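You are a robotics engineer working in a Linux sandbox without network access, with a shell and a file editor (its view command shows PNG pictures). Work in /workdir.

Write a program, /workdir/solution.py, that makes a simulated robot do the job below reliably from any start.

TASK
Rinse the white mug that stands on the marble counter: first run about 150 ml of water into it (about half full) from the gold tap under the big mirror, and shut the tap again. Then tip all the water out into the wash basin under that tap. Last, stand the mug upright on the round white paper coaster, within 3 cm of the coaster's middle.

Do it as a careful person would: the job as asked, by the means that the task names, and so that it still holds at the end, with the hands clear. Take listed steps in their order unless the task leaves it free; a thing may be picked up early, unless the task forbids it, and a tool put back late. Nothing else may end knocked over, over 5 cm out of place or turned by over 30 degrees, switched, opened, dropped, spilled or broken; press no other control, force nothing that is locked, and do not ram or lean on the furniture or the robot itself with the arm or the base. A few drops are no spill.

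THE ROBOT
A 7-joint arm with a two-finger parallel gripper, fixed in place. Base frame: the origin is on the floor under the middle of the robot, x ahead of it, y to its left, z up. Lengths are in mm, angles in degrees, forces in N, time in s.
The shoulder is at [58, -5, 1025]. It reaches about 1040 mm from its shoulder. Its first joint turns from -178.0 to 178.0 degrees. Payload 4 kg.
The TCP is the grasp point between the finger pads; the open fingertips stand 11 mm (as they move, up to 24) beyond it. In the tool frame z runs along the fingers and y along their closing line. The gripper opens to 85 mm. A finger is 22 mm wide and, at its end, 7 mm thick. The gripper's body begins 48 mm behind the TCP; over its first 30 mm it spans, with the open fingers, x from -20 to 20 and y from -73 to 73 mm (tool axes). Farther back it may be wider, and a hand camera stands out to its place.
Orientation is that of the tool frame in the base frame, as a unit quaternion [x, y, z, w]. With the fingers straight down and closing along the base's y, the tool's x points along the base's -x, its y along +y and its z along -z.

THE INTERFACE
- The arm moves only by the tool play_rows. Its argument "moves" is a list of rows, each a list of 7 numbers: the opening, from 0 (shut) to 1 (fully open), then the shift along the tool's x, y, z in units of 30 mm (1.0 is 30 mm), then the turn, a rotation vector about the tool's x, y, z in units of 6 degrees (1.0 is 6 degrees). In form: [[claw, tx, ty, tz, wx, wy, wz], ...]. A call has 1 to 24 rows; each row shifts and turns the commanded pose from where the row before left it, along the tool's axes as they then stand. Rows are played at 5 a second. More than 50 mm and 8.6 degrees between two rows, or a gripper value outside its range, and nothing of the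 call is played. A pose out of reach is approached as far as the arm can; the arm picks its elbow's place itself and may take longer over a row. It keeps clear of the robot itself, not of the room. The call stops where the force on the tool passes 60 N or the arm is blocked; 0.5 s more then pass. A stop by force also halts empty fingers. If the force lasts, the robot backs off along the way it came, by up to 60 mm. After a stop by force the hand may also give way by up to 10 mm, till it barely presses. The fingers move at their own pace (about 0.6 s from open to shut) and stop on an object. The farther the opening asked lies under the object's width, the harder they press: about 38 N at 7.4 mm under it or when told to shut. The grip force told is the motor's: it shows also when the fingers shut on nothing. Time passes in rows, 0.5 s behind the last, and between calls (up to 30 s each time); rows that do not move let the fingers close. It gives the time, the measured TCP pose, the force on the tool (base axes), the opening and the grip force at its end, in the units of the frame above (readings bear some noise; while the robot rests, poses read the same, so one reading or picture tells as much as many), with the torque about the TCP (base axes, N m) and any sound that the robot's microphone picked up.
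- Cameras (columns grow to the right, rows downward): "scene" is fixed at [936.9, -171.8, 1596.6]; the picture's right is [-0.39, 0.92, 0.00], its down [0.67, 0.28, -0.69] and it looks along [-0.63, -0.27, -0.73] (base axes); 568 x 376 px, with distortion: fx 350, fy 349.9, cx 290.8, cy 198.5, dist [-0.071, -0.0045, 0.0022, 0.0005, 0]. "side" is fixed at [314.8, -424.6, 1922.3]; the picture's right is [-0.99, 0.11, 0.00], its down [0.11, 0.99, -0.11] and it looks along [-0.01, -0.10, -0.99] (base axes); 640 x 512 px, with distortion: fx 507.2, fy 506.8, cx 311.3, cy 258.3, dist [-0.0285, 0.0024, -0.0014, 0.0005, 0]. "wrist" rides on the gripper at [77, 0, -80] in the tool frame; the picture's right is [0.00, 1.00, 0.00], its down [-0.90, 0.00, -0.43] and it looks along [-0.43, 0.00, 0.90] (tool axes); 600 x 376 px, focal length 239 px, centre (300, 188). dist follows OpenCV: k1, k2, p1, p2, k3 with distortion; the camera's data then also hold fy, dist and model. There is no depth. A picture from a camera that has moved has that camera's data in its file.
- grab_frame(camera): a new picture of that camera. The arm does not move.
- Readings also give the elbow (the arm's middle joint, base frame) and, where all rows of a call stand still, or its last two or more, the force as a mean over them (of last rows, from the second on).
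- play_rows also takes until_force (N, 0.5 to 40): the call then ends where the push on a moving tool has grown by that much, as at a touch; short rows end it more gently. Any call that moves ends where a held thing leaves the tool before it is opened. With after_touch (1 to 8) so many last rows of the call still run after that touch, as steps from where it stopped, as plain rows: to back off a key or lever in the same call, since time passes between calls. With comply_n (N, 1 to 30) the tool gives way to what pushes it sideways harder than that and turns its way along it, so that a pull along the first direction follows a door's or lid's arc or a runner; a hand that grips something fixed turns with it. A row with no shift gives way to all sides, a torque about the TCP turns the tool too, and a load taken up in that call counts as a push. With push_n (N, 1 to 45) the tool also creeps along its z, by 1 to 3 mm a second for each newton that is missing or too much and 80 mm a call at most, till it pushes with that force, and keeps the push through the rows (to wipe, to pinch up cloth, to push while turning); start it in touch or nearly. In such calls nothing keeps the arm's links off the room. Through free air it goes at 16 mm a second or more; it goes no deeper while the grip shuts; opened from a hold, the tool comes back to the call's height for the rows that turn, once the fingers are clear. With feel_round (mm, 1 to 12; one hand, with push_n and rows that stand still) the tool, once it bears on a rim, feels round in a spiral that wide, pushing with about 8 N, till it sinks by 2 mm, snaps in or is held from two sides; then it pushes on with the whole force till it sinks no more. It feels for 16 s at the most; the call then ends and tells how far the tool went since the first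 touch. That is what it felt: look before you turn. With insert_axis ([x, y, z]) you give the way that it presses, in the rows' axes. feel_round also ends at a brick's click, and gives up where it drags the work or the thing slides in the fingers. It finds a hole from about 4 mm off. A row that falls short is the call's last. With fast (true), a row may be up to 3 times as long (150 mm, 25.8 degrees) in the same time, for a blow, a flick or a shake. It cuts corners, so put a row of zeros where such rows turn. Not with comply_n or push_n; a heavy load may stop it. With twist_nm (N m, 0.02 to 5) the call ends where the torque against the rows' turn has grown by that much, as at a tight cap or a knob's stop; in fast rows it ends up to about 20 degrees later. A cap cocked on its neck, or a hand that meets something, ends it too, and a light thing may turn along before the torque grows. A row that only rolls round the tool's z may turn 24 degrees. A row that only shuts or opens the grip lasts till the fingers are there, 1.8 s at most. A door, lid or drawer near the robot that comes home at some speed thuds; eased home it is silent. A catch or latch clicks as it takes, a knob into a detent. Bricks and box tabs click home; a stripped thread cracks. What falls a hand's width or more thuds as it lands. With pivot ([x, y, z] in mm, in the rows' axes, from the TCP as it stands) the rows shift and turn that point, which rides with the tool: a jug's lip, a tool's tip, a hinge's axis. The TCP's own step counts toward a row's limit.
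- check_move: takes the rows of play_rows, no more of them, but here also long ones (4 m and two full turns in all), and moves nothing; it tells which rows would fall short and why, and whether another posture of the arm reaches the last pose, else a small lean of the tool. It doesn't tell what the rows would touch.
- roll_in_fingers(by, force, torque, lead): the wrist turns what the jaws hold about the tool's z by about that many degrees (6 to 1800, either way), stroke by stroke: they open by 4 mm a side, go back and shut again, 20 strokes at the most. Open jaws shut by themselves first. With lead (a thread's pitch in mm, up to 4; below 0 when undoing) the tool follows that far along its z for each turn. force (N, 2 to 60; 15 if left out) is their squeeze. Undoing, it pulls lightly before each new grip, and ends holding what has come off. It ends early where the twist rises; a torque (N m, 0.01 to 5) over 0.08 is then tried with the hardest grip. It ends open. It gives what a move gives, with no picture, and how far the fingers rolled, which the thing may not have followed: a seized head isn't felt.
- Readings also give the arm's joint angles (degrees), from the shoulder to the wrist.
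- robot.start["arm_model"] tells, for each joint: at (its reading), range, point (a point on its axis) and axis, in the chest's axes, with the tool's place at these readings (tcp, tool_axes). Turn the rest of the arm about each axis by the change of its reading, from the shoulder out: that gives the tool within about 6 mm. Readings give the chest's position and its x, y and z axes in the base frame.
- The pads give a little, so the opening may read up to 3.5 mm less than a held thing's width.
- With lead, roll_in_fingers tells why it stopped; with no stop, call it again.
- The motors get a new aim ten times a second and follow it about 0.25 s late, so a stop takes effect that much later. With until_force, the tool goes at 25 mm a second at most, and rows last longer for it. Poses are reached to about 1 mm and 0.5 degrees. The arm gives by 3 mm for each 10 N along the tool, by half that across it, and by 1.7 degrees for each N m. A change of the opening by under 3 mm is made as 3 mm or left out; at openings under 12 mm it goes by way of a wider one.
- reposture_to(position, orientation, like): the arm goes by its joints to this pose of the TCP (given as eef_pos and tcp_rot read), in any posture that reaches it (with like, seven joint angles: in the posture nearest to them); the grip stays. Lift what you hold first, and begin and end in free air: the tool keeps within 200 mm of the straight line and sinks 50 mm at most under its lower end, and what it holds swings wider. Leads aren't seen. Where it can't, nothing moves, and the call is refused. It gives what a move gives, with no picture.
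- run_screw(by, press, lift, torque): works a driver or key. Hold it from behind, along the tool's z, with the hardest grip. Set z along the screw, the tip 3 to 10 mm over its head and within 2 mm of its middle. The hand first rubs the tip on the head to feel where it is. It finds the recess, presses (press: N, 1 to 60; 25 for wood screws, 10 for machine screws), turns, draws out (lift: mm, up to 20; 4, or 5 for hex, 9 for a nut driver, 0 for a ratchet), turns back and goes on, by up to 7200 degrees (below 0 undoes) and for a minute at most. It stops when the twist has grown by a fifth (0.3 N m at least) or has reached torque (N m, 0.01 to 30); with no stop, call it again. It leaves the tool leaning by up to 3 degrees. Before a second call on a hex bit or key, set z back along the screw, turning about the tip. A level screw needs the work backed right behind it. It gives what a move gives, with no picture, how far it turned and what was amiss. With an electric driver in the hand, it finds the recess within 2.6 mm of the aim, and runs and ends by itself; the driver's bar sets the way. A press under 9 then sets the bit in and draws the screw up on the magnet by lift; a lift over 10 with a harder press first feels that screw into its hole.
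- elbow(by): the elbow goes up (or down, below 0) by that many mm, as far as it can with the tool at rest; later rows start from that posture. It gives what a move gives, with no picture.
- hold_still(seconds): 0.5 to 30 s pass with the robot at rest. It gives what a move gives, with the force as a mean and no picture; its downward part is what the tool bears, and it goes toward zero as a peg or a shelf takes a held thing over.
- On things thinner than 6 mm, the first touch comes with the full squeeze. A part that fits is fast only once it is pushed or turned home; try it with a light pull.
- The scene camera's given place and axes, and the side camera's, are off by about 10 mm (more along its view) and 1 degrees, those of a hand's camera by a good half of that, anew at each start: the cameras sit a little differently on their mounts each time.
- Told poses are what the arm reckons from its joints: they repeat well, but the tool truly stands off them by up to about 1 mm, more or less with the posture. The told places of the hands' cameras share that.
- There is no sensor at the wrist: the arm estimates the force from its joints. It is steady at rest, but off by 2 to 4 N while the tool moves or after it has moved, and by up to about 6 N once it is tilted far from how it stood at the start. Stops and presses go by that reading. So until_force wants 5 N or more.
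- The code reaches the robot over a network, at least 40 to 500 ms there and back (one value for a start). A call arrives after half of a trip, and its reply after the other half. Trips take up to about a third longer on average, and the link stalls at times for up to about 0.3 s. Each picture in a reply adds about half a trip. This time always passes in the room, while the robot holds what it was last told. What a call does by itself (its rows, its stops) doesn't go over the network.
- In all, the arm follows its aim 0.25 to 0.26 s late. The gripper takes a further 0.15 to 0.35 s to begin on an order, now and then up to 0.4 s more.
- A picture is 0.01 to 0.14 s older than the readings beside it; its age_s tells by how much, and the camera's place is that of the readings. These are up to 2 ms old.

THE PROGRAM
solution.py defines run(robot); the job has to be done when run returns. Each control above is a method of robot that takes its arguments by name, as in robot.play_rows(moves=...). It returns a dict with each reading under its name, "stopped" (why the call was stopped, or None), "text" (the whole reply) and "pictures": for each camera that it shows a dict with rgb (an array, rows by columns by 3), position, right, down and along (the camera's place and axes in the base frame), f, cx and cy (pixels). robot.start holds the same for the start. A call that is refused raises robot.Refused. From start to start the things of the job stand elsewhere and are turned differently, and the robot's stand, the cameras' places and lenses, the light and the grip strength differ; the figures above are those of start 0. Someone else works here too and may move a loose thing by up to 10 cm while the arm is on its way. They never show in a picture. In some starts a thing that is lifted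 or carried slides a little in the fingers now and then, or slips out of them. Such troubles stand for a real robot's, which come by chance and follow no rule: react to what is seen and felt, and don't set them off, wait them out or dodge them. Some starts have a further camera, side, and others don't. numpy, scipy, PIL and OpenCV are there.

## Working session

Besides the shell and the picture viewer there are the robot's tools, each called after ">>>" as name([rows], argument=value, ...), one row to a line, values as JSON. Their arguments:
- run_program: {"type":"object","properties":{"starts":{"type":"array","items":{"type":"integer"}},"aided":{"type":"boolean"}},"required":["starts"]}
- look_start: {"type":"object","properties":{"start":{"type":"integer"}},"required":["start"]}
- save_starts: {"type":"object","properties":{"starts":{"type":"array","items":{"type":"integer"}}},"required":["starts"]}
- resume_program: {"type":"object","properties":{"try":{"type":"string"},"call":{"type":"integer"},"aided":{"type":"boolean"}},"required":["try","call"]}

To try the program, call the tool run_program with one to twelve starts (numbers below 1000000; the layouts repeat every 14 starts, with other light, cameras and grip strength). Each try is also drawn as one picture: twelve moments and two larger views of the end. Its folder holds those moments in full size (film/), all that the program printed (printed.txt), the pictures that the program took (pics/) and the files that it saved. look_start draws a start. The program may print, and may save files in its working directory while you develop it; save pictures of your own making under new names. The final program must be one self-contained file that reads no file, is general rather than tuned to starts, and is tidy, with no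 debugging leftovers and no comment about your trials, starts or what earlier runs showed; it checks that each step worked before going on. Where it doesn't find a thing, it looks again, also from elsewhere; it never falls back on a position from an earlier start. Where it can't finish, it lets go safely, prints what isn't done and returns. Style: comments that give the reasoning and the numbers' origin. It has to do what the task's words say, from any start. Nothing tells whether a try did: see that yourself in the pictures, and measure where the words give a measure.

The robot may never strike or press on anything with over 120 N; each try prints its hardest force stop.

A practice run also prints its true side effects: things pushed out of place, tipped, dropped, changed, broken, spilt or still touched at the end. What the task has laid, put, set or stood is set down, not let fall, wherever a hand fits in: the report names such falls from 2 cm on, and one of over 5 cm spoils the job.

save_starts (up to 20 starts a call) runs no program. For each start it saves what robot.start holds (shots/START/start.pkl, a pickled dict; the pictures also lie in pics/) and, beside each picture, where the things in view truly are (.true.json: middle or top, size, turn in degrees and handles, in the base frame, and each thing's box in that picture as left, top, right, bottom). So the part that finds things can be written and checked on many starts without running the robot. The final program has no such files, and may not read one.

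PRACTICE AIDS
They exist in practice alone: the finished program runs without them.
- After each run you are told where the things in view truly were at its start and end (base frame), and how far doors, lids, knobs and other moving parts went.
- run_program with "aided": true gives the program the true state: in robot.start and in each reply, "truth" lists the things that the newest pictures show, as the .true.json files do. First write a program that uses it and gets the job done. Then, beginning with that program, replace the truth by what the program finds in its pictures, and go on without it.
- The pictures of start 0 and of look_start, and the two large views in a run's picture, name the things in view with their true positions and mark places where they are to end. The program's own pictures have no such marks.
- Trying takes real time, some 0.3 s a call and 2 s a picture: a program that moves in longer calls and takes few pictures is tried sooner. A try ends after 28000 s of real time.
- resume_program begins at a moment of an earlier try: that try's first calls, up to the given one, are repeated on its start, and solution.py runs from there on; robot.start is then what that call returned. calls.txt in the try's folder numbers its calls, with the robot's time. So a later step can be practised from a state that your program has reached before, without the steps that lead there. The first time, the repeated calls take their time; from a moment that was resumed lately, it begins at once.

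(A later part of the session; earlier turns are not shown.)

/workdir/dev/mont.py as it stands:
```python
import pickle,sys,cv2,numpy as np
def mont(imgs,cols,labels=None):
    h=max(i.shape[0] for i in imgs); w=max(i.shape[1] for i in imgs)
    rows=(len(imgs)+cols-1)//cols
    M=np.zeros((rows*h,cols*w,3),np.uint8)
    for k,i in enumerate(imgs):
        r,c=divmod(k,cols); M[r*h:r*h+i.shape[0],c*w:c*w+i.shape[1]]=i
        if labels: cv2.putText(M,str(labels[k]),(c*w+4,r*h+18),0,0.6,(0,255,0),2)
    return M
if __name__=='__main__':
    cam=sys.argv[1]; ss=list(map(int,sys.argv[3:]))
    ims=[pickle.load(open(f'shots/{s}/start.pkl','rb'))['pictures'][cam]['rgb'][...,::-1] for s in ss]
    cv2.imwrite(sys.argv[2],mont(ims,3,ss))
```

```bash
cd /workdir && sed -n 296,366p dev/p7_job.py; cat dev/p6_arm.py
```

```text
                raise Trouble('the mug was moved')
            if moved < 2.5 and distance == 70:
                break
            distance = 70 if moved < 4 else 110
        else:
            raise Trouble('the mug does not stand still')

        missing = arm.feel(hand_for(self.rim, azimuth), 8)
        rim = find_held_rim(arm.look(), mug_in_hand(arm.pose))
        self.close_on_mug(missing < 5 and rim is not None and np.linalg.norm(rim - self.rim) < 7)
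        self.held, self.handle = arm.pose.inner(self.rim), wrap(self.handle - azimuth)
        self.carry(arm.pose.shifted(CARRY * UP), step=12)

    def close_on_mug(self, in_place):
        """Grip, if the mug is in place; draw back unless the fingers then read its width."""
        if in_place:
            self.arm.grip(0.0)
        if abs(self.arm.width - MUG_WIDTH) > 3.5:  # the pads give by up to that much
            self.let_go()
            raise Trouble('the mug did not come between the fingers')

    def let_go(self):
        self.arm.grip(1.0)
        self.arm.go(self.arm.pose.back(110), step=25)

    def carry(self, *poses, step=30, turn=6):
        """Move with the mug, gently enough for the water, and notice if it is lost."""
        try:
            self.arm.go(*poses, step=step, turn=turn)
        except Trouble:
            self.arm.rest(0.6)  # the time that the fingers need to close on nothing
            raise
        finally:
            self.check_held()

    def check_held(self):
        if self.arm.width < MUG_WIDTH - 20:
            self.rim = self.held = self.water = None
            self.arm.grip(1.0)
            raise Trouble('the mug slipped out of the fingers')

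    def holding(self, rim, azimuth=ALONG, dip=DIP):
        return hand_for(rim, azimuth, dip, self.held)

    def lower(self, hand):
        """Bring the hand down to about this pose, until the mug is felt to rest."""
        self.carry(hand.shifted(12 * UP), step=20)
        # The force reading is only good for 5 N, so a light touch counts only at the right height.
        for force in (6, 6, 10):
            if self.arm.feel(hand.shifted(-8 * UP), force) < 11:
                break
        self.check_held()

    def set_down(self, rim, azimuth):
        """Stand the mug at a place and draw back. Returns a last view into it and the rim's place in that."""
        self.carry(self.holding(rim + CARRY * UP, azimuth))
        view = self.see_held()
        self.lower(self.holding(rim, azimuth))
        self.rim, seen = np.array([*self.arm.pose.outer(self.held)[:2], rim[2]]), view.tool.outer(self.held)
        self.held, self.handle = None, self.handle + azimuth
        self.let_go()
        return view, seen

    def way_to(self, rim):
        """The hand's stops on the way to a place of the rim on the counter or in the
        basin: low over the counter, down at the basin's end and along its front."""
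        here = self.arm.pose.outer(self.held)
        edge, low = np.array([-190, -140, COUNTER + MUG_HEIGHT + CARRY]), np.array([-110, -140, 820.0])
        over_counter, to_counter = here[0] < edge[0] - 10 and here[2] > COUNTER + 60, rim[2] > COUNTER + 60
        way = []
        if here[0] < GLASSES_X:


# ---------------------------------------------------------------- the arm

class Trouble(Exception):
    """A step went wrong; another go may mend it."""


# Shoulder in the base frame, upper arm, forearm and wrist to TCP, from the arm's model.
SHOULDER = np.array([58.0, -5.0, 1025.0])
UPPER_ARM, FOREARM, HAND = 420.8, 314.3, 309.5


def posture(tool, wrist_up):
    """Joint angles for a tool pose (base frame), with the elbow at its highest.
    Two postures of the wrist give each pose; `wrist_up` has joint 6 negative."""
    reach = tool.back(HAND).p - SHOULDER
    elbow = np.arccos(np.clip((reach @ reach - UPPER_ARM ** 2 - FOREARM ** 2) / (2 * UPPER_ARM * FOREARM), -1, 1))
    lean = (np.arctan2(np.hypot(*reach[:2]), reach[2])
            - np.arctan2(FOREARM * np.sin(elbow), UPPER_ARM + FOREARM * np.cos(elbow)))
    swing, lean, elbow = azimuth_of(reach), np.degrees(lean), np.degrees(elbow)
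    wrist = (turn_z(swing) @ turn_by([0, lean + elbow, 0])).T @ tool.R @ turn_z(180)
    twist, bend, roll = Rotation.from_matrix(wrist).as_euler('ZYZ', degrees=True)
    if wrist_up:
        twist, bend, roll = wrap(twist + 180), -bend, wrap(roll + 180)
    return [float(angle) for angle in (swing, lean, 0, elbow, -twist, bend, -roll)]


def measured(reading):
    return Pose(reading['eef_pos'], Rotation.from_quat(reading['tcp_rot']).as_matrix())


class Arm:
    """Moves and looks in the room's frame.

    Rows are steps from the pose last commanded, so that pose is kept in `aim`.
    """

    def __init__(self, robot):
        self.robot, self.reading = robot, robot.start
        self.room = self.mount = UNMOVED
        self.claw = 1.0
        self.aim = measured(self.reading)

    @property
    def pose(self):
        return self.room.inverse() @ measured(self.reading)

    @property
    def width(self):
        return self.reading['gripper_width']

    @property
    def wrist_up(self):
        return self.reading['joint angles'][5] < 0

    @property
    def elbow_out(self):
        """Joint 3, which is 0 with the elbow at its highest."""
        return abs(self.reading['joint angles'][2])

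    def lift_elbow(self):
        """Rows let the elbow drift sideways and down, toward the counter."""
        if self.elbow_out > 20:
            self.reading = self.robot.elbow(by=300)

    def rows_to(self, targets, step, turn):
        rows, at = [], self.aim
        for target in targets:
            goal = self.room @ target
            shift, spin = goal.p - at.p, at.turn_to(goal)
            count = int(max(1, np.ceil(np.linalg.norm(shift) / step), np.ceil(np.linalg.norm(spin) / turn)))
            for i in range(count):
                axes = at.R @ turn_by(spin * i / count)
                rows.append([self.claw, *(shift / count @ axes / 30), *(spin / count / 6)])
            at = goal
        return rows

    def play(self, targets, step, turn, **stop):
        """Go straight from pose to pose, at most `step` mm and `turn` degrees
        a row. Returns why the arm stopped early, or None."""
        # Two still rows let the lagging arm arrive before it is read or takes a picture.
        rows = self.rows_to(targets, step, turn) + [[self.claw, 0, 0, 0, 0, 0, 0]] * (0 if stop else 2)
        self.aim = self.room @ targets[-1]
        # In 14 rows the elbow drifts by 100 mm at most, a third of its height over the counter.
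        for number, part in enumerate(np.array_split(rows, np.ceil(len(rows) / 14))):
            if number:
                self.lift_elbow()
            self.reading = self.robot.play_rows(moves=part.tolist(), **stop)
            if self.reading['stopped']:
                break
        # After a stop, or further off than the arm's own 1 mm and its sag, the aim is where it is.
        if self.reading['stopped'] or not self.is_at(targets[-1], 3, 2):
            self.aim = measured(self.reading)
        return self.reading['stopped']

    def is_at(self, target, distance, angle):
        pose = self.pose
        return np.linalg.norm(pose.p - target.p) < distance and np.linalg.norm(pose.turn_to(target)) < angle

    def go(self, *targets, step=45, turn=8):
        """A move through free air, which has to arrive."""
        self.lift_elbow()
        stopped = self.play(targets, step, turn)
        if not stopped and not self.is_at(targets[-1], 3, 2) and self.is_at(targets[-1], 15, 6):
            stopped = self.play(targets[-1:], step, turn)
        if stopped or not self.is_at(targets[-1], 4, 3):
            raise Trouble(stopped or 'a pose was out of reach')

    def feel(self, target, force):
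        """A slow move that ends at a touch. Returns the mm left to the target."""
        self.play([target], 10, 4, until_force=force)
        return np.linalg.norm(self.pose.p - target.p)

    def swing(self, target, wrist_up=False, detour=None):
        """Go by the joints into a known posture, if need be by a detour or else by
        rows. The tool may sink 50 mm on the way, so both ends have to be high."""
        goal = self.room @ target
        try:
            self.reading = self.robot.reposture_to(
                position=goal.p.tolist(), orientation=Rotation.from_matrix(goal.R).as_quat().tolist(),
                like=posture(goal, wrist_up))
        except self.robot.Refused:
            if detour is None:
                return self.go(target)
            self.swing(detour, wrist_up)
            return self.swing(target, wrist_up)
        self.aim = goal
        if self.reading['stopped'] or not self.is_at(target, 4, 3):
            self.aim = measured(self.reading)
            raise Trouble(self.reading['stopped'] or 'a pose was out of reach')

    def grip(self, claw):
        self.claw = claw
        self.reading = self.robot.play_rows(moves=[[claw, 0, 0, 0, 0, 0, 0]])

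    def rest(self, seconds):
        self.reading = self.robot.hold_still(seconds=float(seconds))

    def picture(self):
        """A wrist view in the base frame, with the camera where it is told to be."""
        return View(self.robot.grab_frame(camera='wrist')['pictures']['wrist'], measured(self.reading))

    def look(self, view=None):
        """A wrist view in the room's frame, with the camera where it truly is."""
        view, inside = view or self.picture(), self.room.inverse()
        view.camera, view.tool = inside @ view.camera @ self.mount, inside @ view.tool
        return view
```

```bash
cd /workdir && cat dev/p4_fit.py dev/p5_things.py
```

```text
# ---------------------------------------------------------------- fitting the room

def fittings(eye):
    """The fixed edges that a camera at this place sees well: (name, points, kind).

    A wall of the basin counts only where the camera looks at its face.
    """
    left, right, near, far = OPENING
    edges = [('front', line((-700, FRONT_Y, COUNTER), (340, FRONT_Y, COUNTER), 60), 'step'),
             ('joint', line((JOINT_X, -350, COUNTER), (JOINT_X, 80, COUNTER), 25), 'line'),
             ('drain', ring(DRAIN, DRAIN_RADIUS, 24), 'step')]
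    walls = [(eye[0] > left + 100, (left, near + 15), (left, far - 15)),
             (eye[0] < right - 100, (right, far - 15), (right, near + 15)),
             (eye[1] < far - 100, (left + 15, far), (right - 15, far))]
    for facing, a, b in walls:
        if facing:
            edges.append(('wall', line((*a, COUNTER), (*b, COUNTER), 25), 'step'))
            edges.append(('seam', line((*a, SEAM), (*b, SEAM), 25), 'line'))
    return edges


# Lower and front edges of the open finger pads (tool frame), dark on their right.
PAD_EDGES = [line((-11, -43.3, -2), (-11, -43.3, -18), 10), line((-11, 43.3, -18), (-11, 43.3, -2), 10),
             line((11, -48, 8.4), (11, -44.3, 8.4), 5), line((11, 44.3, 8.4), (11, 48, 8.4), 5)]


def fit_room(views, room, mount):
    """Fit the room's place and the wrist camera's true seat to wrist pictures.

    The camera is told to about 6 mm and 0.7 degrees only, too little for a mug
    that leaves 3.5 mm beside each finger. The fingers in the picture tie it to
    the hand, and the fittings from several sides settle the rest.
    Returns the room, the mount and the share of the edge points that match.
    """
    def unpack(x):
        return Pose(room.p + [x[0], x[1], 0], room.R @ turn_z(x[2])), Pose(x[3:6], turn_by(x[6:]))

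    curves = [(view, *edge) for view in views for edge in fittings(room.inner(view.camera.p))]
    curves += [(view, 'pad', view.tool.outer(points), 'step') for view in views[:2] for points in PAD_EDGES]

    def drawn(x):
        place, seat = unpack(x)
        return [view.project(points if name == 'pad' else place.outer(points), view.camera @ seat)
                for view, name, points, _ in curves]

    def misfit(x, found, normals, weights, scale):
        errors = ((np.vstack(drawn(x)) - found) * normals).sum(1) * weights
        # Wrong edges count for little (Cauchy's loss); the limits of belief count in full.
        errors = scale * np.sign(errors) * np.sqrt(np.log1p((errors / scale) ** 2))
        return np.concatenate([errors, x[:3] / [50, 50, 5], x[3:6] / 6, x[6:] / 0.7])

    x = np.concatenate([np.zeros(3), mount.p, Rotation.from_matrix(mount.R).as_rotvec(degrees=True)])
    for reach in (20, 10, 5, 3, 2.5):
        found, normals, weights, in_sight = [], [], [], []
        for (view, name, _, kind), pixels in zip(curves, drawn(x)):
            across = left_normals(pixels)
            offset, contrast = view.edges(pixels, across, reach, kind, masked=name != 'pad')
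            # A wall's top and its seam lie a few pixels apart: they join once the fit is close.
            weights.append((contrast > 0.04) * (reach <= 5 or name not in ('wall', 'seam')))
            found.append(pixels + offset[:, None] * across)
            normals.append(across)
            in_sight.append(np.isfinite(view.sample(view.light, pixels[None], name != 'pad')[0]))
        found, normals, weights = np.vstack(found), np.vstack(normals), np.concatenate(weights)
        fit = least_squares(misfit, x, args=(found, normals, weights, max(0.5, reach / 5)),
                            x_scale='jac', max_nfev=20)
        x = fit.x
    matched = weights & (np.abs(fit.fun[:len(weights)]) < 0.65)
    return (*unpack(x), matched.sum() / max(np.concatenate(in_sight).sum(), 100))


# ---------------------------------------------------------------- mug, coaster and water

STEP = 2.0  # mm per cell of the plans in which circles are sought


def handle_curve(grown, angles):
    """The handle is a band 14 mm wide and 8 mm thick, bent to about half an ellipse."""
    a = np.radians(angles)
    return np.column_stack([OUTER + (33 + grown) * np.abs(np.sin(a)) ** 0.8, 0 * a, (31 + grown) * np.cos(a) - 46])


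# Points on the mug in its own frame: origin in the rim's middle, z up its axis, x toward the handle.
BODY = np.vstack([ring(np.zeros(3), OUTER + 2, 16), ring(-MUG_HEIGHT * UP, OUTER - 1, 16)])
HANDLE = np.vstack([handle_curve(grown, np.linspace(0, 180, 13)) + [0, y, 0] for grown in (-4, 4) for y in (-7, 7)])


def cells(area, margin):
    return (np.arange(area[0] - margin, area[1] + margin, STEP),
            np.arange(area[2] - margin, area[3] + margin, STEP))


def ring_votes(plan, inner, outer, full, least, signed=True):
    """For each cell as a centre: the share of a circle where the plan's value at
    the outer radius exceeds the one at the inner radius by `full`. Hidden parts
    are left out, as long as the share `least` of the circle is in sight."""
    votes, seen = np.zeros_like(plan), np.zeros_like(plan)
    for way in heading(np.arange(0, 360, 12))[:, :2]:
        a, b = (cv2.warpAffine(plan, np.column_stack([np.eye(2), way * r / STEP]), plan.shape[::-1],
                               flags=cv2.INTER_LINEAR | cv2.WARP_INVERSE_MAP, borderValue=np.nan)
                for r in (inner, outer))
        votes += np.nan_to_num(np.clip((b - a if signed else np.abs(b - a)) / full, -0.5, 1))
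        seen += np.isfinite(b - a)
    return votes / np.maximum(seen, 30 * least)


def peaks(score, xs, ys, z, count=8):
    """The places of a score's highest local maxima, best first."""
    j, i = np.nonzero(score == maximum_filter(score, 5))
    order = np.argsort(-score[j, i])[:count]
    return [(np.array([xs[i[k]], ys[j[k]], z]), score[j[k], i[k]]) for k in order]


def fit_curves(view, curves, axes, reaches, masked=True):
    """Shift curves, each given as (points, kind of edge), along `axes` until they lie
    on edges. Returns the shift and the share of the points that match."""
    points, axes = np.vstack([curve for curve, _ in curves]), np.array(axes, float)
    x = np.zeros(len(axes))
    for reach in reaches:
        parts = []
        for curve, kind in curves:
            pixels = view.project(curve + x @ axes)
            across = left_normals(pixels)
            offset, contrast = view.edges(pixels, across, reach, kind, masked)
            parts.append((pixels + offset[:, None] * across, across, contrast > (0.015 if kind == 'warmth' else 0.03)))
        found, across, seen = (np.concatenate(part) for part in zip(*parts))

        def misfit(x):
            return ((view.project(points + x @ axes) - found) * across).sum(1) * seen

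        fit = least_squares(misfit, x, loss='cauchy', f_scale=max(0.6, reach / 4))
        x = fit.x
    return x @ axes, np.mean(seen & (np.abs(fit.fun) < reaches[-1] / 2))


LEVEL = np.eye(3)[:2]


def find_mug(view, area, ground):
    """The middle of the rim of the mug, standing on the given ground, or None.

    The rim is a light ring round a darker inside, and that inside is greyer
    than what lies around. Glasses have the marble's colour, and the coaster
    is as light inside as at its edge.
    """
    xs, ys = cells(area, 40)
    z = ground + MUG_HEIGHT
    score = ring_votes(view.plan(view.light, z, xs, ys), MOUTH - 4, MOUTH + 2, 0.1, 1.0)
    best, best_share = None, 0.6
    for centre, votes in peaks(score, xs, ys, z):
        if votes > 0.5:
            shift, share = fit_curves(view, [(ring(centre, MOUTH, 72), 'step')], LEVEL, (4, 2.5))
            centre = centre + shift
            greyer = view.around(view.warmth, centre, 50, 62) - view.around(view.warmth, centre, 16, 32)
            darker = view.around(view.light, centre, 38, 39) - view.around(view.light, centre, 16, 32)
            if share > best_share and greyer > 0.04 and darker > 0.12:
                best, best_share = centre, share
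    return best


def find_handle(views, mug):
    """The handle's azimuth about the axis of the mug's frame, and whether it clearly
    beats all others. Shadows and sheens are grey too, but only the handle has two sharp edges."""
    azimuths = np.arange(0, 360, 3.0)
    curves = np.array([mug.turned(azimuth).outer(handle_curve(0, np.linspace(20, 160, 21))) for azimuth in azimuths])
    votes = []
    for view in views:
        view = view.without(mug.outer(BODY), ring(DRAIN, 36))
        pixels = view.project(curves)
        across = left_normals(pixels) * view.focal / np.maximum(view.camera.inner(curves)[..., 2:], 1.0)  # 1 mm
        slope = np.hypot(*np.gradient(view.light)) + 1.5 * np.hypot(*np.gradient(view.warmth))
        edges = [np.fmax.reduce([view.sample(slope, pixels + side * by * across) for by in range(4, 13, 2)])
                 for side in (-1, 1)]
        warmth = view.sample(view.warmth, pixels)
        greyer = np.ma.median(np.ma.masked_invalid(warmth), 0).filled(np.nan) - warmth
        votes.append(np.clip(greyer / 0.2, -1, 1) * np.minimum(np.fmin(*edges) / 0.1, 1))
    votes = np.hstack(votes)
    score = np.nansum(votes, 1) / np.maximum(np.isfinite(votes).sum(1), 9 * len(views))
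    score = sum(np.roll(score, k) for k in range(-2, 3)) / 5
    best = azimuths[np.argmax(score)]
    return best, score[np.abs(wrap(azimuths - best)) > 40].max() < 0.65 * score.max() and score.max() > 0.25


def find_coaster(view, area):
    """The middle of the bare coaster, or None: a sharp-edged disc on the counter,
    greyer than the marble and, but for its print, no darker."""
    xs, ys = cells(area, 55)
    warmth, light = (view.plan(image, COUNTER, xs, ys) for image in (view.warmth, view.light))
    # The floor and the wooden box are far warmer or darker than marble; their edges don't count.
    marble = view.plan(view.warmth, COUNTER, *cells(COUNTER_AREA, -40))
    other = (np.abs(warmth - np.nanmedian(np.append(marble, 0.4))) > 0.25) | (ys < FRONT_Y + 6)[:, None]
    other = cv2.dilate(other.astype(np.uint8), np.ones((5, 5))) > 0
    warmth[other] = light[other] = np.nan
    score = (ring_votes(warmth, COASTER - 4, COASTER + 5, 0.04, 0.6)
             + ring_votes(light, COASTER - 1.5, COASTER + 3.5, 0.08, 0.6, signed=False)) / 2
    for centre, votes in peaks(score, xs, ys, COUNTER):
        darker = view.around(view.light, centre, 56, 64) - view.around(view.light, centre, 10, 38)
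        if votes > 0.72 and darker < 0.2:  # it gets about 0.9; glasses and shadows 0.6 at most
            return centre
    return None


def find_coaster_under(view, rim):
    """The middle of the coaster under the mug, or None. A third of its edge shows
    round the mug's foot; unlike a shadow's, that edge is sharp."""
    centres = rim - MUG_HEIGHT * UP + lattice(np.arange(-24.0, 25), np.arange(-24.0, 25), [0])
    inner, outer, beyond = (view.project(ring(np.zeros(3), COASTER + r, 72) + centres[:, None]) for r in (-2, 2, 5))
    a, b, c = (view.sample(view.light, pixels) for pixels in (inner, outer, beyond))
    greyer = view.sample(view.warmth, beyond) - view.sample(view.warmth, inner)
    votes = (np.clip((np.abs(b - a) - np.abs(c - b)) / 0.04, -0.5, 1) + np.clip(greyer / 0.03, -0.5, 1)) / 2
    votes = np.nansum(votes, 1) / np.maximum(np.isfinite(votes).sum(1), 22)
    return centres[np.argmax(votes)] if votes.max() > 0.8 else None


def find_held_rim(view, expected):
    """The middle of the rim of the mug between the fingers, or None.

    `expected` is the mug's frame, x pointing away from the palm. The near part of
    the rim is in the hand's shadow. The rest is lighter than the inside, and
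    greyer or lighter than what is behind it. Its apparent size gives its distance.
    """
    shifts = lattice(np.arange(-20, 21, 1.5), np.arange(-6, 7, 1.5), np.arange(-44, 9, 2.0)) @ expected.R.T
    inside, rim, outside = (view.project(expected.outer(arc(r, 115, -115, 36)) + shifts[:, None])
                            for r in (MOUTH - 2, MOUTH + 1.5, MOUTH + 5))

    def rim_over(image, other):
        return view.sample(image, rim, False) - view.sample(image, other, False)

    apart = np.maximum(rim_over(view.light, outside) / 0.15, -rim_over(view.warmth, outside) / 0.08)
    votes = np.nan_to_num(np.clip(np.minimum(rim_over(view.light, inside) / 0.15, apart), -0.5, 1)).mean(1)
    frame = expected.shifted(shifts[np.argmax(votes)])
    curves = [(arc(MOUTH, 70, -70, 40), 'step'),
              (arc(OUTER, 120, 80, 20), 'either'), (arc(OUTER, -80, -120, 20), 'either')]
    shift, share = fit_curves(view, [(frame.outer(points), kind) for points, kind in curves],
                              np.eye(3), (6, 4, 3), masked=False)
    return frame.p + shift if votes.max() > 0.4 and share > 0.55 else None


def find_water(view, rim):
    """The ml of water in the upright mug, seen from above; 0 if none shows.
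    Water is bluer than the dry wall, and its edge tells how deep it lies."""
    centres = rim + lattice(np.arange(-6, 7, 1.5), np.arange(-6, 7, 1.5), -np.arange(6, DEPTH - 4, 2.0))
    water, wall = (view.sample(view.warmth, view.project(ring(np.zeros(3), r) + centres[:, None]), False)
                   for r in (BORE - 1.5, BORE + 1.5))
    votes = np.nan_to_num(np.clip((wall - water) / 0.06, -0.5, 1)).mean(1)
    if votes.max() < 0.5:
        return 0.0
    centre = centres[np.argmax(votes)]
    shift, _ = fit_curves(view, [(ring(centre, BORE, 72), 'warmth')], np.eye(3), (3, 2), masked=False)
    return np.pi * BORE ** 2 * (DEPTH - (rim - centre - shift)[2]) / 1000


def stream_contrast(view):
    """How much bluer the bluest upright line under the spout is than both its sides."""
    pixels = view.project(line(STREAM + 918 * UP, STREAM + 870 * UP, 30))
    across = left_normals(pixels)[:, None] * np.arange(-13.0, 14.0)[:, None]
    warmth = view.sample(view.warmth, pixels[:, None] + across, False)
    return np.median(np.minimum(warmth[:, :-12], warmth[:, 12:]) - warmth[:, 6:-6], 0).max()


def without_mug(view, mug):
    """The view less the mug, which is round and grey like the coaster."""
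    return view.without(mug.outer(BODY), mug.outer(HANDLE))


# ---------------------------------------------------------------- a mug that has fallen

def body_votes(view, middles, axes, slack):
    """For bodies with these middles and axes: how well each matches the picture,
    give or take `slack` mm, and the share of its outline that is in sight."""
    radius, half, eye = MUG_WIDTH / 2, MUG_HEIGHT / 2, view.camera.p - middles
    along = (eye * axes).sum(1, keepdims=True)
    toward = eye - along * axes
    grazing = np.arccos(np.minimum(radius / np.linalg.norm(toward, axis=1, keepdims=True), 1))
    frames = np.stack([unit(toward), np.cross(axes, unit(toward)), axes], 1)

    def pixels(angles, r, z):
        local = np.stack(np.broadcast_arrays(r * np.cos(angles), r * np.sin(angles), z), -1)
        return view.project(middles[:, None] + local @ frames)

    # The outline has two straight sides and two arcs. Where the eye sees an
    # end's face, the arc is the far part of that circle.
    spread, parts = np.linspace(-0.85, 0.85, 8), []
    for end in (-1, 1):
        face = end * along > half
        span = np.where(face, np.pi - grazing, grazing)
        parts += [np.broadcast_arrays(np.pi * face + spread * span, end, span),
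                  np.broadcast_arrays(end * grazing, spread, grazing ** 2 / 1.3)]
    angles, heights, weights = (np.hstack(part) for part in zip(*parts))
    weights = weights / weights.sum(1, keepdims=True)
    inside, outside = (pixels(angles, radius + by, heights * (half + by)) for by in (-slack, slack))
    greyer = (view.sample(view.warmth, outside) - view.sample(view.warmth, inside)) / (0.08 + slack / 100)
    edge = np.abs(view.sample(view.light, outside) - view.sample(view.light, inside)) / 0.15
    outline = (0.7 * np.clip(greyer, -0.5, 1) + 0.3 * np.minimum(edge, 1)) * weights

    # A light ring round a darker inside tells the mouth from the foot.
    angles, near = np.radians(np.arange(0, 360, 22.5)), np.sign(along)
    rim, inside = (view.sample(view.light, pixels(angles, r, near * half)) for r in (MOUTH + 1.3, MOUTH - 1.5 - slack))
    mouth = np.nan_to_num(np.clip((rim - inside) / 0.25, -0.3, 1) - 0.3).mean(1, keepdims=True)
    facing = np.clip(2.5 * (np.abs(along) - half) / np.linalg.norm(eye, axis=1, keepdims=True) - 0.25, 0, 1)
    mouth = facing * np.where(near > 0, mouth, -np.maximum(mouth, -0.1))
    return np.nansum(outline, 1) + 0.6 * mouth[:, 0], (np.isfinite(outline) * weights).sum(1)


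def find_body(views, area, ground):
    """The frame of the mug, however it stands, leans or lies, or None; its x
    is arbitrary. One view leaves the tilt in doubt, so there have to be several."""
    def depth(axes):  # from the middle down to the lowest point
        return np.abs(axes[:, 2]) * MUG_HEIGHT / 2 + np.hypot(axes[:, 0], axes[:, 1]) * MUG_WIDTH / 2

    def votes_for(middles, axes, slack):
        votes, seen = np.sum([body_votes(view, middles, axes, slack) for view in views], 0)
        afloat = np.maximum(np.abs(middles[:, 2] - depth(axes) - ground - 2) - 3, 0)
        return votes / np.maximum(seen, 0.6 * len(views)) - 0.01 * afloat

    # The best places for each of 31 directions, with the mouth at either end...
    spots, guesses = lattice(np.arange(*area[:2], 9.0), np.arange(*area[2:], 9.0), [ground]), []
    for tilt, azimuths in ((0, [0]), (25, range(0, 360, 45)), (60, range(0, 360, 30)), (90, range(0, 180, 18))):
        for azimuth in azimuths:
            axes = np.tile(hand_pose(np.zeros(3), azimuth, tilt - 90).R[:, 2], (len(spots), 1))
            middles = spots + depth(axes)[:, None] * UP
            best = np.argsort(-votes_for(middles, axes, 8))[:2]
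            guesses += [np.hstack([middles[best], end * axes[best]]) for end in (-1, 1)]
    # ...are shaken less and less, and fewer and fewer of them are kept.
    guesses, random = np.vstack(guesses), np.random.default_rng(0)
    for slack, keep in ((6, 120), (5, 120), (4, 60), (3, 30), (2.5, 15), (2, 8), (2, 4), (2, 2), (2, 1)):
        count = max(40, 1200 // len(guesses))
        shake = np.outer(np.linspace(0, slack, count), np.repeat([0.8, 0.025], 3))
        tries = (guesses[:, None] + shake * random.normal(size=(len(guesses), count, 6))).reshape(-1, 6)
        tries[:, 3:] = unit(tries[:, 3:])
        votes = votes_for(tries[:, :3], tries[:, 3:], slack).reshape(-1, count)
        best = np.argsort(-votes.max(1))[:keep]
        guesses = tries[best * count + votes[best].argmax(1)]
    middle, axis = guesses[0, :3], guesses[0, 3:]
    mug = hand_pose(middle, azimuth_of(axis), -np.degrees(np.arcsin(axis[2]))).back(-MUG_HEIGHT / 2)
    # The mug gets 0.65 to 1.2, the bare basin up to 0.4, and a glass on the counter 0.55.
    return mug if votes.max() > (0.5 if ground == FLOOR else 0.63) else None
```

```bash
cd /workdir && cat dev/z_debug.py dev/t_run.py dev/lib.py dev/show.py dev/tr.sh; ls runs | tail -30
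```

```text
# ======== development only ========
import pickle as _pk, traceback as _tb
np.set_printoptions(suppress=True); _LOG=[]; _SEEN={}; _JOB=[None]; _T=[0]
def _fmt(v):
    if isinstance(v,Pose): return '%s az%.0f'%(v.p.round(1),azimuth_of(v.R[:,2] if abs(v.R[2,2])<.999 else v.R[:,0]))
    if isinstance(v,tuple): return ' '.join(_fmt(x) for x in v)
    if isinstance(v,np.ndarray): return str(v.round(1))
    if isinstance(v,(float,np.floating)): return '%.3f'%v
    return '' if isinstance(v,View) else str(v)
_F=open('trace.txt','w')
def _p(*a): print('%.1f'%_T[0],*a,file=_F,flush=True)
def _true(room,tr):
    c,h=room.inner(tr['centre']),room.inner(tr['handles'][0]); yaw=tr['yaw']-azimuth_of(room.R[:,0])
    def RR(x): return Rotation.from_euler('ZYX',x,degrees=True).as_matrix()
    def res(x):
        R=RR(x); return np.r_[R@[53.5,0,7.7]-(h-c),np.degrees(np.arccos(np.clip(R[2,2],-1,1)))-tr['tilt'],wrap(x[0]-yaw)*1.5]
    R=RR(min((least_squares(res,[yaw,1,r0+1.]) for r0 in (0,60,120,180,-60,-120)),key=lambda f:f.cost).x); return Pose(c+R@[-19,0,47.5],R)
def _cmp(r):
    M=_SEEN.get('m')
    if not M: return ''
    M=_true(_JOB[0].arm.room,M); ang=lambda a,b: np.degrees(np.arccos(np.clip(a@b,-1,1)))
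    return 'ERR %s axis %.0f handle %.0f'%((r.outer([0,0,-47.5])-M.outer([0,0,-47.5])).round(1),ang(r.R[:,2],M.R[:,2]),ang(r.R[:,0],M.R[:,0]))
def _wrap(name):
    f=globals()[name]
    def g(*a,**k):
        r=f(*a,**k); _p('  ',name,'#%d'%(len(_LOG)-1),_fmt(r),_cmp(r) if name=='find_body' and r else _cmp(a[1].turned(r[0])) if name=='find_handle' else ''); return r
    globals()[name]=g
for _n in ('rough_room','fit_room','find_mug','find_handle','find_coaster','find_coaster_under','find_body','find_held_rim','find_water','stream_contrast'): _wrap(_n)
def _wrapm(name):
    f=getattr(Job,name)
    def g(self,*a,**k):
        _p('>',name,_fmt(a[:1] if name in('stand_up','move_mug') else a[:2]))
        try: r=f(self,*a,**k)
        except Trouble as e: _p('!',name,e); raise
        if name in('see_held','take'): _p('   held-nominal (f,s,u)',(hand_pose(np.zeros(3),0,DIP).R@(self.held-RIM_IN_HAND)).round(1),'w',self.arm.width)
        if name in('catch_water','turn_knob'): _p('<',name,_fmt(r),'knob %.1f'%self.knob); print(name,_fmt(r),'knob %.1f'%self.knob)
        if name=='plan_move': _p('   plan hand',_fmt(a[0]@r[0]),'dip %.0f'%-np.degrees(np.arcsin((a[0]@r[0]).R[2,2])),'rest z',r[1].R[:,2].round(1),'x',r[1].R[:,0].round(1))
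        if name=='fill': print('water',round(self.water))
        return r
    setattr(Job,name,g)
for _n in ('find_room','search_mug','search_coaster','take','set_down','park','turn_knob','fill','catch_water','tip_out','place','see_held','stand_up','plan_move','move_mug','turn_mug','inspect'): _wrapm(_n)
class _R:
    def __init__(s,r): s.r=r; s.start=r.start; s.Refused=r.Refused; s.last=r.start
    def __getattr__(s,n):
        def g(**k):
            try: r=getattr(s.r,n)(**k)
            except s.r.Refused as e: _p('REFUSED',n,e); raise
            _T[0]=r.get('t',_T[0]); A=_JOB[0].arm; room=A.room
            if n=='grab_frame':
                _LOG.append(dict(pic=r['pictures'][k['camera']],tag=str(len(_LOG)),cam=k['camera'],p=measured(A.reading).p,R=measured(A.reading).R,truth=r.get('truth'),t=_T[0]))
                for o in r.get('truth') or []:
                    if o['name']=='mug':
                        _SEEN['m']=o
                        a=o['yaw']-azimuth_of(room.R[:,0]); _p('   TRUE #%d mug'%(len(_LOG)-1),(room.inner(o['centre'])-19*heading(a)+47.5*UP).round(1),'h%.0f tilt'%wrap(a),o['tilt'],*(() if o['tilt']<8 else ('centre',room.inner(o['centre']).round(),'handle',room.inner(o['handles'][0]).round())))
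                    if o['name']=='paper coaster' and _SEEN.get('c')!=o['centre']: _SEEN['c']=o['centre']; _p('   TRUE coaster',room.inner(o['centre']).round(1))
                    if o['name']=='basin tap knob' and _SEEN.get('k')!=o['now']: _SEEN['k']=o['now']; _p('   TRUE knob',o['now'])
            else:
                P=room.inverse()@Pose(r['eef_pos'],Rotation.from_quat(r['tcp_rot']).as_matrix())
                _p(n[:5],len(k.get('moves',[])),_fmt(P),'F',r.get('mean force') or r['wrist_force'],'w',r['gripper_width'],r['finger_force'],'q',[round(x) for x in r['joint angles']],r['stopped'] or '',r.get('sound') or r.get('sounds') or '')
                
            return r
        return g
_init=Job.__init__
def _i(self,robot): _JOB[0]=self; _init(self,robot)
Job.__init__=_i
_run=run
def run(robot):
    try: _run(_R(robot))
    except Exception: _tb.print_exc()
    A=_JOB[0].arm
    _pk.dump(_LOG,open('log.pkl','wb')); _pk.dump((A.room.p,A.room.R,A.mount.p,A.mount.R),open('fit.pkl','wb')); print('t',_T[0])
from lib import *
def load(r):
    L=pickle.load(open(f'/workdir/runs/{r}/log.pkl','rb')); f=pickle.load(open(f'/workdir/runs/{r}/fit.pkl','rb')); out=[]; room=Pose(f[0],f[1]); I=room.inverse()
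    for l in L:
        if l['cam']=='wrist':
            v=View(l['pic'],I@Pose(l['p'],l['R'])); v.camera=I@v.camera@Pose(f[2],f[3])
        else:
            v=View(l['pic']); v.camera=I@v.camera
        v.cam=l['cam']; v.rgb=l['pic']['rgb']; v.truth={o['name']:o for o in (l['truth'] or [])}
        v.mug=v.coaster=None; v.t=l['t']
        if 'mug' in v.truth:
            m=v.truth['mug']; a=m['yaw']-yaw_of(room); v.mug=room.inner(m['centre'])-19*heading(a)+[0,0,47.5]; v.handle=wrap(a); v.tilt=m['tilt']
        if 'paper coaster' in v.truth: v.coaster=room.inner(v.truth['paper coaster']['centre'])
        out.append(v)
    return room,out
def draw(v,pts,col=(0,0,255),im=None,s=1):
    im=cv2.resize(v.rgb[...,::-1].copy(),None,fx=s,fy=s,interpolation=cv2.INTER_CUBIC) if im is None else im
    for p in (v.project(pts)+.5)*s-.5:
        if abs(p).max()<5000: cv2.circle(im,(int(round(p[0])),int(round(p[1]))),1,col,-1)
    return im
def true_mug(room,tr):
    """Rim frame of the mug from a truth record."""
    c,h=room.inner(tr['centre']),room.inner(tr['handles'][0]); yaw=tr['yaw']-yaw_of(room); best=None
    for r0 in (0,60,120,180,-60,-120):
        def RR(x): return Rotation.from_euler('ZYX',x,degrees=True).as_matrix()
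        def res(x):
            R=RR(x); return np.r_[R@[53.5,0,7.7]-(h-c),np.degrees(np.arccos(np.clip(R[2,2],-1,1)))-tr['tilt'],wrap(x[0]-yaw)*1.5]
        f=least_squares(res,[yaw,1,r0+1.])
        if best is None or f.cost<best.cost: best=f
    R=RR(best.x); return Pose(c+R@[-19,0,47.5],R)
import glob,pickle,json,sys,time
exec(''.join(open(f).read() for f in sorted(glob.glob('/workdir/dev/p[0-9]_*.py'))))
sys.path.insert(0,'/workdir/dev')
from mont import mont
def shot(s):
    d=pickle.load(open(f'/workdir/shots/{s}/start.pkl','rb')); T={}
    for f in glob.glob(f'/workdir/shots/{s}/pics/*.true.json'):
        for o in json.load(open(f))['things']: T[o['name']]=o
    return d,T
def true_room(s):
    b=shot(s%14)[1]['wash basin']; return Pose([*b['centre'][:2],0],turn_z(b['yaw']))
def yaw_of(P): return np.degrees(np.arctan2(P.R[1,0],P.R[0,0]))
import pickle,cv2,sys
sys.path.insert(0,'dev')
from mont import mont
ims=[];labs=[]
for a in sys.argv[2:]:
    run,tags=a.split(':')
    L=pickle.load(open(f'runs/{run}/log.pkl','rb'))
    for t in tags.split(','):
        if t.isdigit(): l=L[int(t)]
        else:
            name,_,k=t.partition('#'); l=[x for x in L if x['tag']==name][int(k or 0)]
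        ims.append(l['pic']['rgb'][...,::-1]); labs.append(run[4:]+' '+t)
cv2.imwrite('view/a.png',mont(ims,int(sys.argv[1]),labs))
#!/bin/sh
# tr.sh run from to : compact trace
awk -v a=$2 -v b=$3 '$1>=a && $1<=b' runs/$1/trace.txt | sed -E 's/F \[[^]]*\] //; s/ +/ /g; s/\. / /g' | cut -c1-${4:-150}
018_start11
018_start15
018_start2
018_start21
018_start4
018_start8
019_start14
019_start15
019_start16
019_start17
019_start18
019_start19
019_start20
019_start21
019_start22
019_start23
019_start24
019_start26
020_start27
020_start28
020_start29
020_start30
020_start31
020_start32
020_start33
020_start34
020_start35
020_start36
020_start37
020_start38
```

```bash
cd /workdir && sed -n 278,298p dev/p7_job.py; grep -n -A14 "> catch_water" runs/020_start35/trace.txt | cut -c1-190 | head -50
```

```text
            return
        for _ in range(2):
            self.inspect()
            # Within 25 degrees the handle stays under the palm and clear of the fingers.
            azimuth, cost = self.best_azimuth(self.rim, self.handle + np.arange(155, 206, 5))
            if cost < 120 and abs(wrap(azimuth - ALONG)) < 50:
                break
            self.turn_mug()
        else:
            raise Trouble('the hand has no room at the mug')

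        # Someone may move the mug while the hand comes. At both of these distances the
        # fingertips are still above the rim, and it has to stand still from look to look.
        distance = 110
        for _ in range(8):
            arm.go(hand_for(self.rim, azimuth).back(distance))
            _, moved = self.see_mug()
            if moved > 15:
                raise Trouble('the mug was moved')
            if moved < 2.5 and distance == 70:
                break
70:94.0 > catch_water [ 95.6 -28.8 822. ] 150.000
71-96.5 play_ 6 [ 88.2 -27.1 798.7] az160 F [-1.27, -0.62, -3.9] w 78.1 22.6 q [-102, 63, 1, 101, -91, 67, 162]  
72-98.3 play_ 5 [ 15.5  -0.4 798.7] az160 F [-1.83, -2.18, -4.46] w 78.1 22.9 q [-95, 64, -3, 98, -97, 61, 160]  
73-100.1 hold_ 0 [ 15.7  -0.4 798.6] az160 F [-1.93, -2.52, -4.08] w 78.1 22.8 q [-95, 64, -3, 98, -97, 61, 160]  
74-101.8 hold_ 0 [ 15.7  -0.4 798.5] az160 F [-1.93, -2.5, -4.32] w 78.1 22.9 q [-95, 64, -3, 98, -97, 61, 160]  
75-103.6 hold_ 0 [ 15.6  -0.4 798.6] az160 F [0.0, -0.92, -5.83] w 78.1 23.4 q [-95, 64, -4, 98, -97, 61, 161]  
76-105.4 hold_ 0 [ 15.5  -0.4 798.6] az160 F [0.25, -0.69, -6.32] w 78.1 22.7 q [-95, 64, -4, 98, -97, 61, 161]  
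77-107.2 play_ 5 [ 88.7 -27.3 798.7] az160 F [-1.53, -0.44, -6.61] w 78.1 22.5 q [-102, 63, 0, 101, -91, 67, 163]  
78-109.2 play_ 6 [ 98.  -30.8 797.8] az160 F [-1.08, 0.4, -4.96] w 78.1 22.2 q [-89, 50, 9, 102, -81, 51, 142]  
79-109.2 < catch_water 251.306 knob 19.3
80-109.2 > park 
81-112.4 play_ 12 [ -52.7 -120.8  785.2] az160 F [-0.55, -0.21, -3.77] w 78.1 22.7 q [-74, 48, 0, 117, -110, 38, 159]  
82-112.4 > set_down [ -55. -120.  775.] 160.000
83-113.8 play_ 3 [ -52.6 -120.7  785.4] az160 F [-0.74, -0.97, -3.49] w 78.1 23.1 q [-74, 48, 0, 117, -110, 38, 159]  
84-113.8 > see_held 
--
122:152.6 > catch_water [ 95.6 -28.8 822. ] 35.511
123-155.0 play_ 6 [ 88.7 -26.7 798.7] az160 F [-1.65, -0.31, -5.77] w 77.5 22.8 q [-104, 63, -3, 101, 90, -64, -17]  
124-156.8 play_ 5 [ 15.2  -0.2 798.9] az160 F [-1.07, 0.49, -5.95] w 77.5 22.9 q [-97, 64, -6, 98, 84, -59, -20]  
125-158.4 hold_ 0 [ 15.3  -0.2 798.9] az160 F [-1.27, 1.08, -5.95] w 77.5 22.9 q [-97, 64, -6, 98, 84, -59, -20]  
126-160.2 play_ 5 [ 88.3 -26.7 798.7] az160 F [-0.02, -1.18, -5.17] w 77.5 22.4 q [-104, 63, -3, 101, 90, -64, -17]  
127-162.3 play_ 6 [ 97.9 -29.9 798.3] az160 F [-1.72, -1.11, -5.33] w 77.5 22.7 q [-91, 50, 6, 102, 101, -49, -39]  
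128-162.3 < catch_water 47.344 knob 19.3
129-162.3 > park 
130-165.4 play_ 12 [ -53.3 -121.7  786. ] az161 F [0.24, 0.21, -5.92] w 77.5 22.6 q [-76, 48, -3, 117, 70, -36, -20]  
131-165.4 > set_down [ -55. -120.  775.] 160.000
132-166.8 play_ 3 [ -53.2 -121.6  786.1] az161 F [0.16, 0.96, -5.69] w 77.5 23.3 q [-76, 48, -3, 117, 70, -36, -20]  
133-166.8 > see_held 
134-166.8    TRUE #16 mug [ -56.5 -121.7  809.5] h4 tilt 0
135-166.8    find_held_rim #16 [ -55.1 -120.7  810.1] 
136-166.8    held-nominal (f,s,u) [-0.9 -0.2 -0. ] w 77.5
```

```bash
cd /workdir && python3 - <<'E'
import re,glob,numpy as np
for d in sorted(glob.glob('runs/01[69]_*')+glob.glob('runs/020_*')):
    L=open(d+'/trace.txt').read().split('\n'); on=False; rec=[]
    for l in L:
        if '> catch_water' in l: on=True; rec=[]
        elif '< catch_water' in l:
            on=False
            if len(rec)>2:
                a=np.array(rec); dd=-np.diff(a[:,3])/9.81e-3/np.diff(a[:,0])
                print(d[5:],np.round(dd).astype(int),'dxy',np.round(np.hypot(*np.diff(a[:,1:3],axis=0).T),1),l.split('catch_water')[1])
        elif on and ' hold_' in l:
            m=re.search(r'F \[([^]]*)\]',l); rec.append([float(l.split()[0])]+[float(x) for x in m.group(1).split(',')])
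E
```

```text
016_start0 [13 14 14 15] dxy [0. 0. 0. 0.]  151.120 knob 19.5
016_start12 [14 15 13 12] dxy [0. 0. 0. 0.]  151.099 knob 19.2
016_start3 [12 14 14 14 19] dxy [0. 0. 0. 0. 0.]  149.436 knob 19.1
016_start7 [15 13 14 13] dxy [0. 0. 0. 0.]  146.857 knob 19.4
019_start14 [15 15 15 18] dxy [0. 0. 0. 0.]  159.402 knob 19.6
019_start15 [15 14 16 18] dxy [0. 0. 0. 0.]  160.026 knob 19.8
019_start16 [15 12 14 20] dxy [0.  0.  0.1 0. ]  156.854 knob 19.4
019_start17 [16 17 13 17] dxy [0. 0. 0. 0.]  152.360 knob 19.5
019_start18 [14 15 14 16] dxy [0. 0. 0. 0.]  149.580 knob 18.9
019_start19 [14 18 13 11 17] dxy [0.  0.1 0.  0.1 0. ]  154.065 knob 19.8
019_start20 [14 16 14 14] dxy [0. 0. 0. 0.]  154.415 knob 19.5
019_start21 [16 16 14 15] dxy [0. 0. 0. 0.]  149.106 knob 19.6
019_start22 [13 16 15 14] dxy [0. 0. 0. 0.]  153.035 knob 19.7
019_start23 [16 16 14 18] dxy [0. 0. 0. 0.]  148.353 knob 19.3
019_start24 [16 14 16] dxy [0. 0. 0.]  156.268 knob 19.8
019_start26 [15 14 16 12] dxy [0. 0. 0. 0.]  151.495 knob 19.8
020_start27 [15 13 14 15] dxy [0. 0. 0. 0.]  152.770 knob 19.7
020_start28 [15 14 16 19] dxy [0. 0. 0. 0.]  159.928 knob 19.8
020_start29 [15 14 15 13] dxy [0. 0. 0. 0.]  150.846 knob 19.8
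020_start30 [14 14 16 13] dxy [0. 0. 0. 0.]  159.765 knob 19.3
020_start31 [13 16 14 14] dxy [0. 0. 0. 0.]  151.746 knob 19.6
020_start32 [12 13 15 12 16] dxy [0. 0. 0. 0. 0.]  150.198 knob 19.2
020_start33 [12 15 16 19] dxy [0. 0. 0. 0.]  152.571 knob 19.2
020_start34 [12 15 13 15 16] dxy [0.  0.1 0.  0.  0. ]  145.771 knob 19.1
020_start35 [14 86 28] dxy [0.  2.5 0.3]  251.306 knob 19.3
020_start36 [13 15 14 19] dxy [0. 0. 0. 0.]  165.205 knob 19.7
020_start37 [15 16 14] dxy [0. 0. 0.]  147.936 knob 19.3
020_start38 [14 15 17 13] dxy [0. 0. 0. 0.]  157.728 knob 19.6
```

```bash
cd /workdir && grep -n -A16 "> turn_knob -5" runs/020_start31/trace.txt | cut -c1-230 | grep -v TRUE | head -60; cat runs/020_start31/printed.txt
```

```text
55:61.1 > turn_knob -5 0.600
56-61.1 > park 
57-63.1 play_ 5 [-314.9 -279.5 1100.3] az158 F [0.98, -0.35, 0.4] w 85.2 0.1 q [-30, 13, 5, 99, -23, 26, 29]  
58-66.6 repos 0 [ 130.3  -59.8 1080.5] az110 F [0.6, -1.3, 0.8] w 85.2 0.0 q [-83, 5, 6, 109, -26, 30, 37]  
59-69.0 play_ 9 [121.4 144.3 917.3] az110 F [-0.06, 0.68, 1.31] w 68.4 0.1 q [-89, 41, -2, 85, -34, 18, 47]  
60-71.5 play_ 5 [111.7 172.2 882.7] az110 F [1.2, 1.5, 0.3] w 68.4 0.0 q [-88, 47, -2, 80, -34, 17, 46]  
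61-72.8 play_ 1 [110.3 171.5 883.1] az110 F [1.91, 2.15, 1.36] w 50.8 33.5 q [-88, 47, -2, 80, -34, 17, 46]  
62-74.2 play_ 9 [110.  171.4 883. ] az104 F [0.3, 0.2, 0.6] w 50.8 33.8 q [-82, 47, 4, 81, -35, 15, 39] stopped in row 3: the torque grew by the amount asked; the commanded pose is now the measured one 
63-75.5 play_ 1 [110.3 171.5 883. ] az105 F [-0.51, 0.56, -0.02] w 68.4 0.1 q [-83, 47, 4, 81, -35, 15, 39]  
64-78.2 play_ 10 [ 132.6  -59.9 1079.7] az105 F [-0.57, 0.36, 1.53] w 68.4 0.0 q [-73, 4, 14, 109, -18, 28, 24]  
65-79.4 play_ 1 [ 132.6  -59.8 1079.6] az105 F [-0.27, -0.47, 1.23] w 85.2 0.0 q [-73, 4, 14, 109, -18, 28, 24]  
66-84.4 repos 0 [ 119.6  -70.2 1099.8] az140 F [-0.5, 0.1, 0.3] w 85.2 0.1 q [-105, 12, 3, 109, -66, 56, 106]  
67-86.1 play_ 5 [120.  -70.5 979.7] az140 F [0.37, -0.17, -0.71] w 85.2 0.1 q [-106, 24, 2, 120, -84, 50, 134]  
70-86.1    stream_contrast #7 0.184 
71-86.1 < turn_knob True knob 14.0
--
76:86.1 > turn_knob -5 0.600
77-86.1 > park 
78-88.3 play_ 6 [ 120.1 -200.4 1099.5] az140 F [-0.5, 0.05, 0.03] w 85.2 0.1 q [-108, -5, 8, 127, -64, 62, 87]  
79-92.6 repos 0 [ 130.2  -59.9 1080.5] az104 F [0.7, 1.0, 2.5] w 85.2 0.1 q [-88, 5, -4, 109, -12, 27, 18]  
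80-95.1 play_ 9 [118.6 144.1 917.4] az104 F [0.41, 0.81, 0.23] w 68.4 0.0 q [-87, 41, -2, 86, -21, 14, 28]  
81-97.5 play_ 5 [111.4 171.9 883.2] az104 F [0.4, 0.0, 1.7] w 68.4 0.0 q [-86, 47, -2, 81, -21, 13, 28]  
82-98.8 play_ 1 [109.8 171.9 883.5] az105 F [1.86, 0.28, 1.44] w 50.8 33.8 q [-86, 47, -2, 81, -21, 13, 28]  
83-100.9 play_ 7 [109.3 171.5 883.3] az91 F [1.1, 3.4, 0.9] w 50.8 34.3 q [-71, 47, 17, 82, -25, 14, 11] stopped in row 7: the torque grew by the amount asked; the commanded pose is now the measured one 
84-102.5 play_ 1 [109.6 171.6 883.5] az91 F [2.01, 0.23, 0.5] w 68.4 0.1 q [-71, 47, 17, 82, -25, 14, 11]  
85-105.3 play_ 10 [ 128.6  -59.7 1080.1] az91 F [0.14, -0.02, 2.71] w 68.4 0.1 q [-35, 5, 46, 110, 5, 27, -14]  
86-106.5 play_ 1 [ 128.6  -59.7 1080.1] az91 F [0.81, -0.49, 2.53] w 85.2 0.0 q [-35, 5, 46, 110, 5, 27, -14]  
87-113.4 repos 0 [ 119.4  -69.7 1100. ] az140 F [1.5, -0.5, 1.9] w 85.2 0.1 q [-105, 12, 2, 109, -66, 56, 106]  
88-115.1 play_ 5 [120.5 -70.6 979.8] az140 F [1.03, -0.06, 0.31] w 85.2 0.1 q [-106, 24, 2, 120, -83, 50, 134]  
91-115.1    stream_contrast #8 0.000 
92-115.1 < turn_knob False knob 1.4
--
183:244.2 > turn_knob -5 0.600
184-244.2 > park 
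185-246.7 play_ 9 [  19.9 -199.5 1100.2] az160 F [-0.39, 0.21, 0.77] w 85.2 0.0 q [-94, 2, 0, 112, 130, -62, -84]  
186-256.4 repos 0 [ 129.8  -59.9 1080.5] az109 F [0.9, 1.0, 0.1] w 85.2 0.1 q [-89, 5, -1, 109, -23, 29, 34]  
187-258.9 play_ 9 [121.9 144.9 917.1] az109 F [0.69, 0.16, 1.2] w 68.4 0.0 q [-90, 41, -3, 85, -33, 18, 46]  
188-261.3 play_ 5 [111.5 171.9 883.2] az109 F [1.0, -0.6, 1.9] w 68.4 0.1 q [-88, 47, -2, 80, -33, 16, 46]  
189-262.7 play_ 1 [110.4 171.3 883.3] az109 F [1.99, 0.12, 2.12] w 50.4 33.8 q [-88, 47, -3, 80, -33, 16, 46]  
190-265.2 play_ 9 [109.6 171.6 883.3] az91 F [3.5, 1.3, 0.4] w 50.8 34.2 q [-68, 48, 22, 82, -36, 15, 20] stopped in row 9: the torque grew by the amount asked; the commanded pose is now the measured one 
191-266.4 play_ 1 [109.7 171.7 883.6] az91 F [1.67, 2.58, -0.38] w 68.4 0.2 q [-68, 48, 22, 82, -36, 15, 20]  
192-268.1 elbow 0 [109.6 171.7 883.4] az91 F [-0.1, 0.2, -0.4] w 68.4 0.1 q [-72, 47, 16, 82, -20, 13, 7]  
193-270.7 play_ 10 [ 129.4  -59.7 1080.1] az91 F [-0.56, 0.47, 0.73] w 68.4 0.0 q [-39, 5, 41, 110, 7, 27, -15]  
194-272.0 play_ 1 [ 129.2  -59.8 1080.1] az91 F [-0.06, -0.45, 0.29] w 85.2 0.0 q [-39, 5, 41, 110, 7, 27, -15]  
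195-278.7 repos 0 [ 120.   -69.6 1099.8] az140 F [1.1, 0.0, 0.1] w 85.2 0.1 q [-103, 12, 6, 109, 113, -57, -74]  
196-280.4 play_ 5 [120.1 -70.3 979.9] az140 F [-0.1, -1.11, -0.67] w 85.2 0.1 q [-106, 24, 2, 120, 96, -50, -46]  
199-280.4    stream_contrast #24 -0.004 
turn_knob True knob 19.8
Trying again, as the mug is not where it was.
turn_knob True knob 14.0
Trying again, as the tap still runs.
turn_knob False knob 1.4
turn_knob True knob 19.6
catch_water 151.746 knob 19.6
turn_knob False knob 1.3
water 143
The mug is rinsed and stands on the coaster.
t 347.0
```

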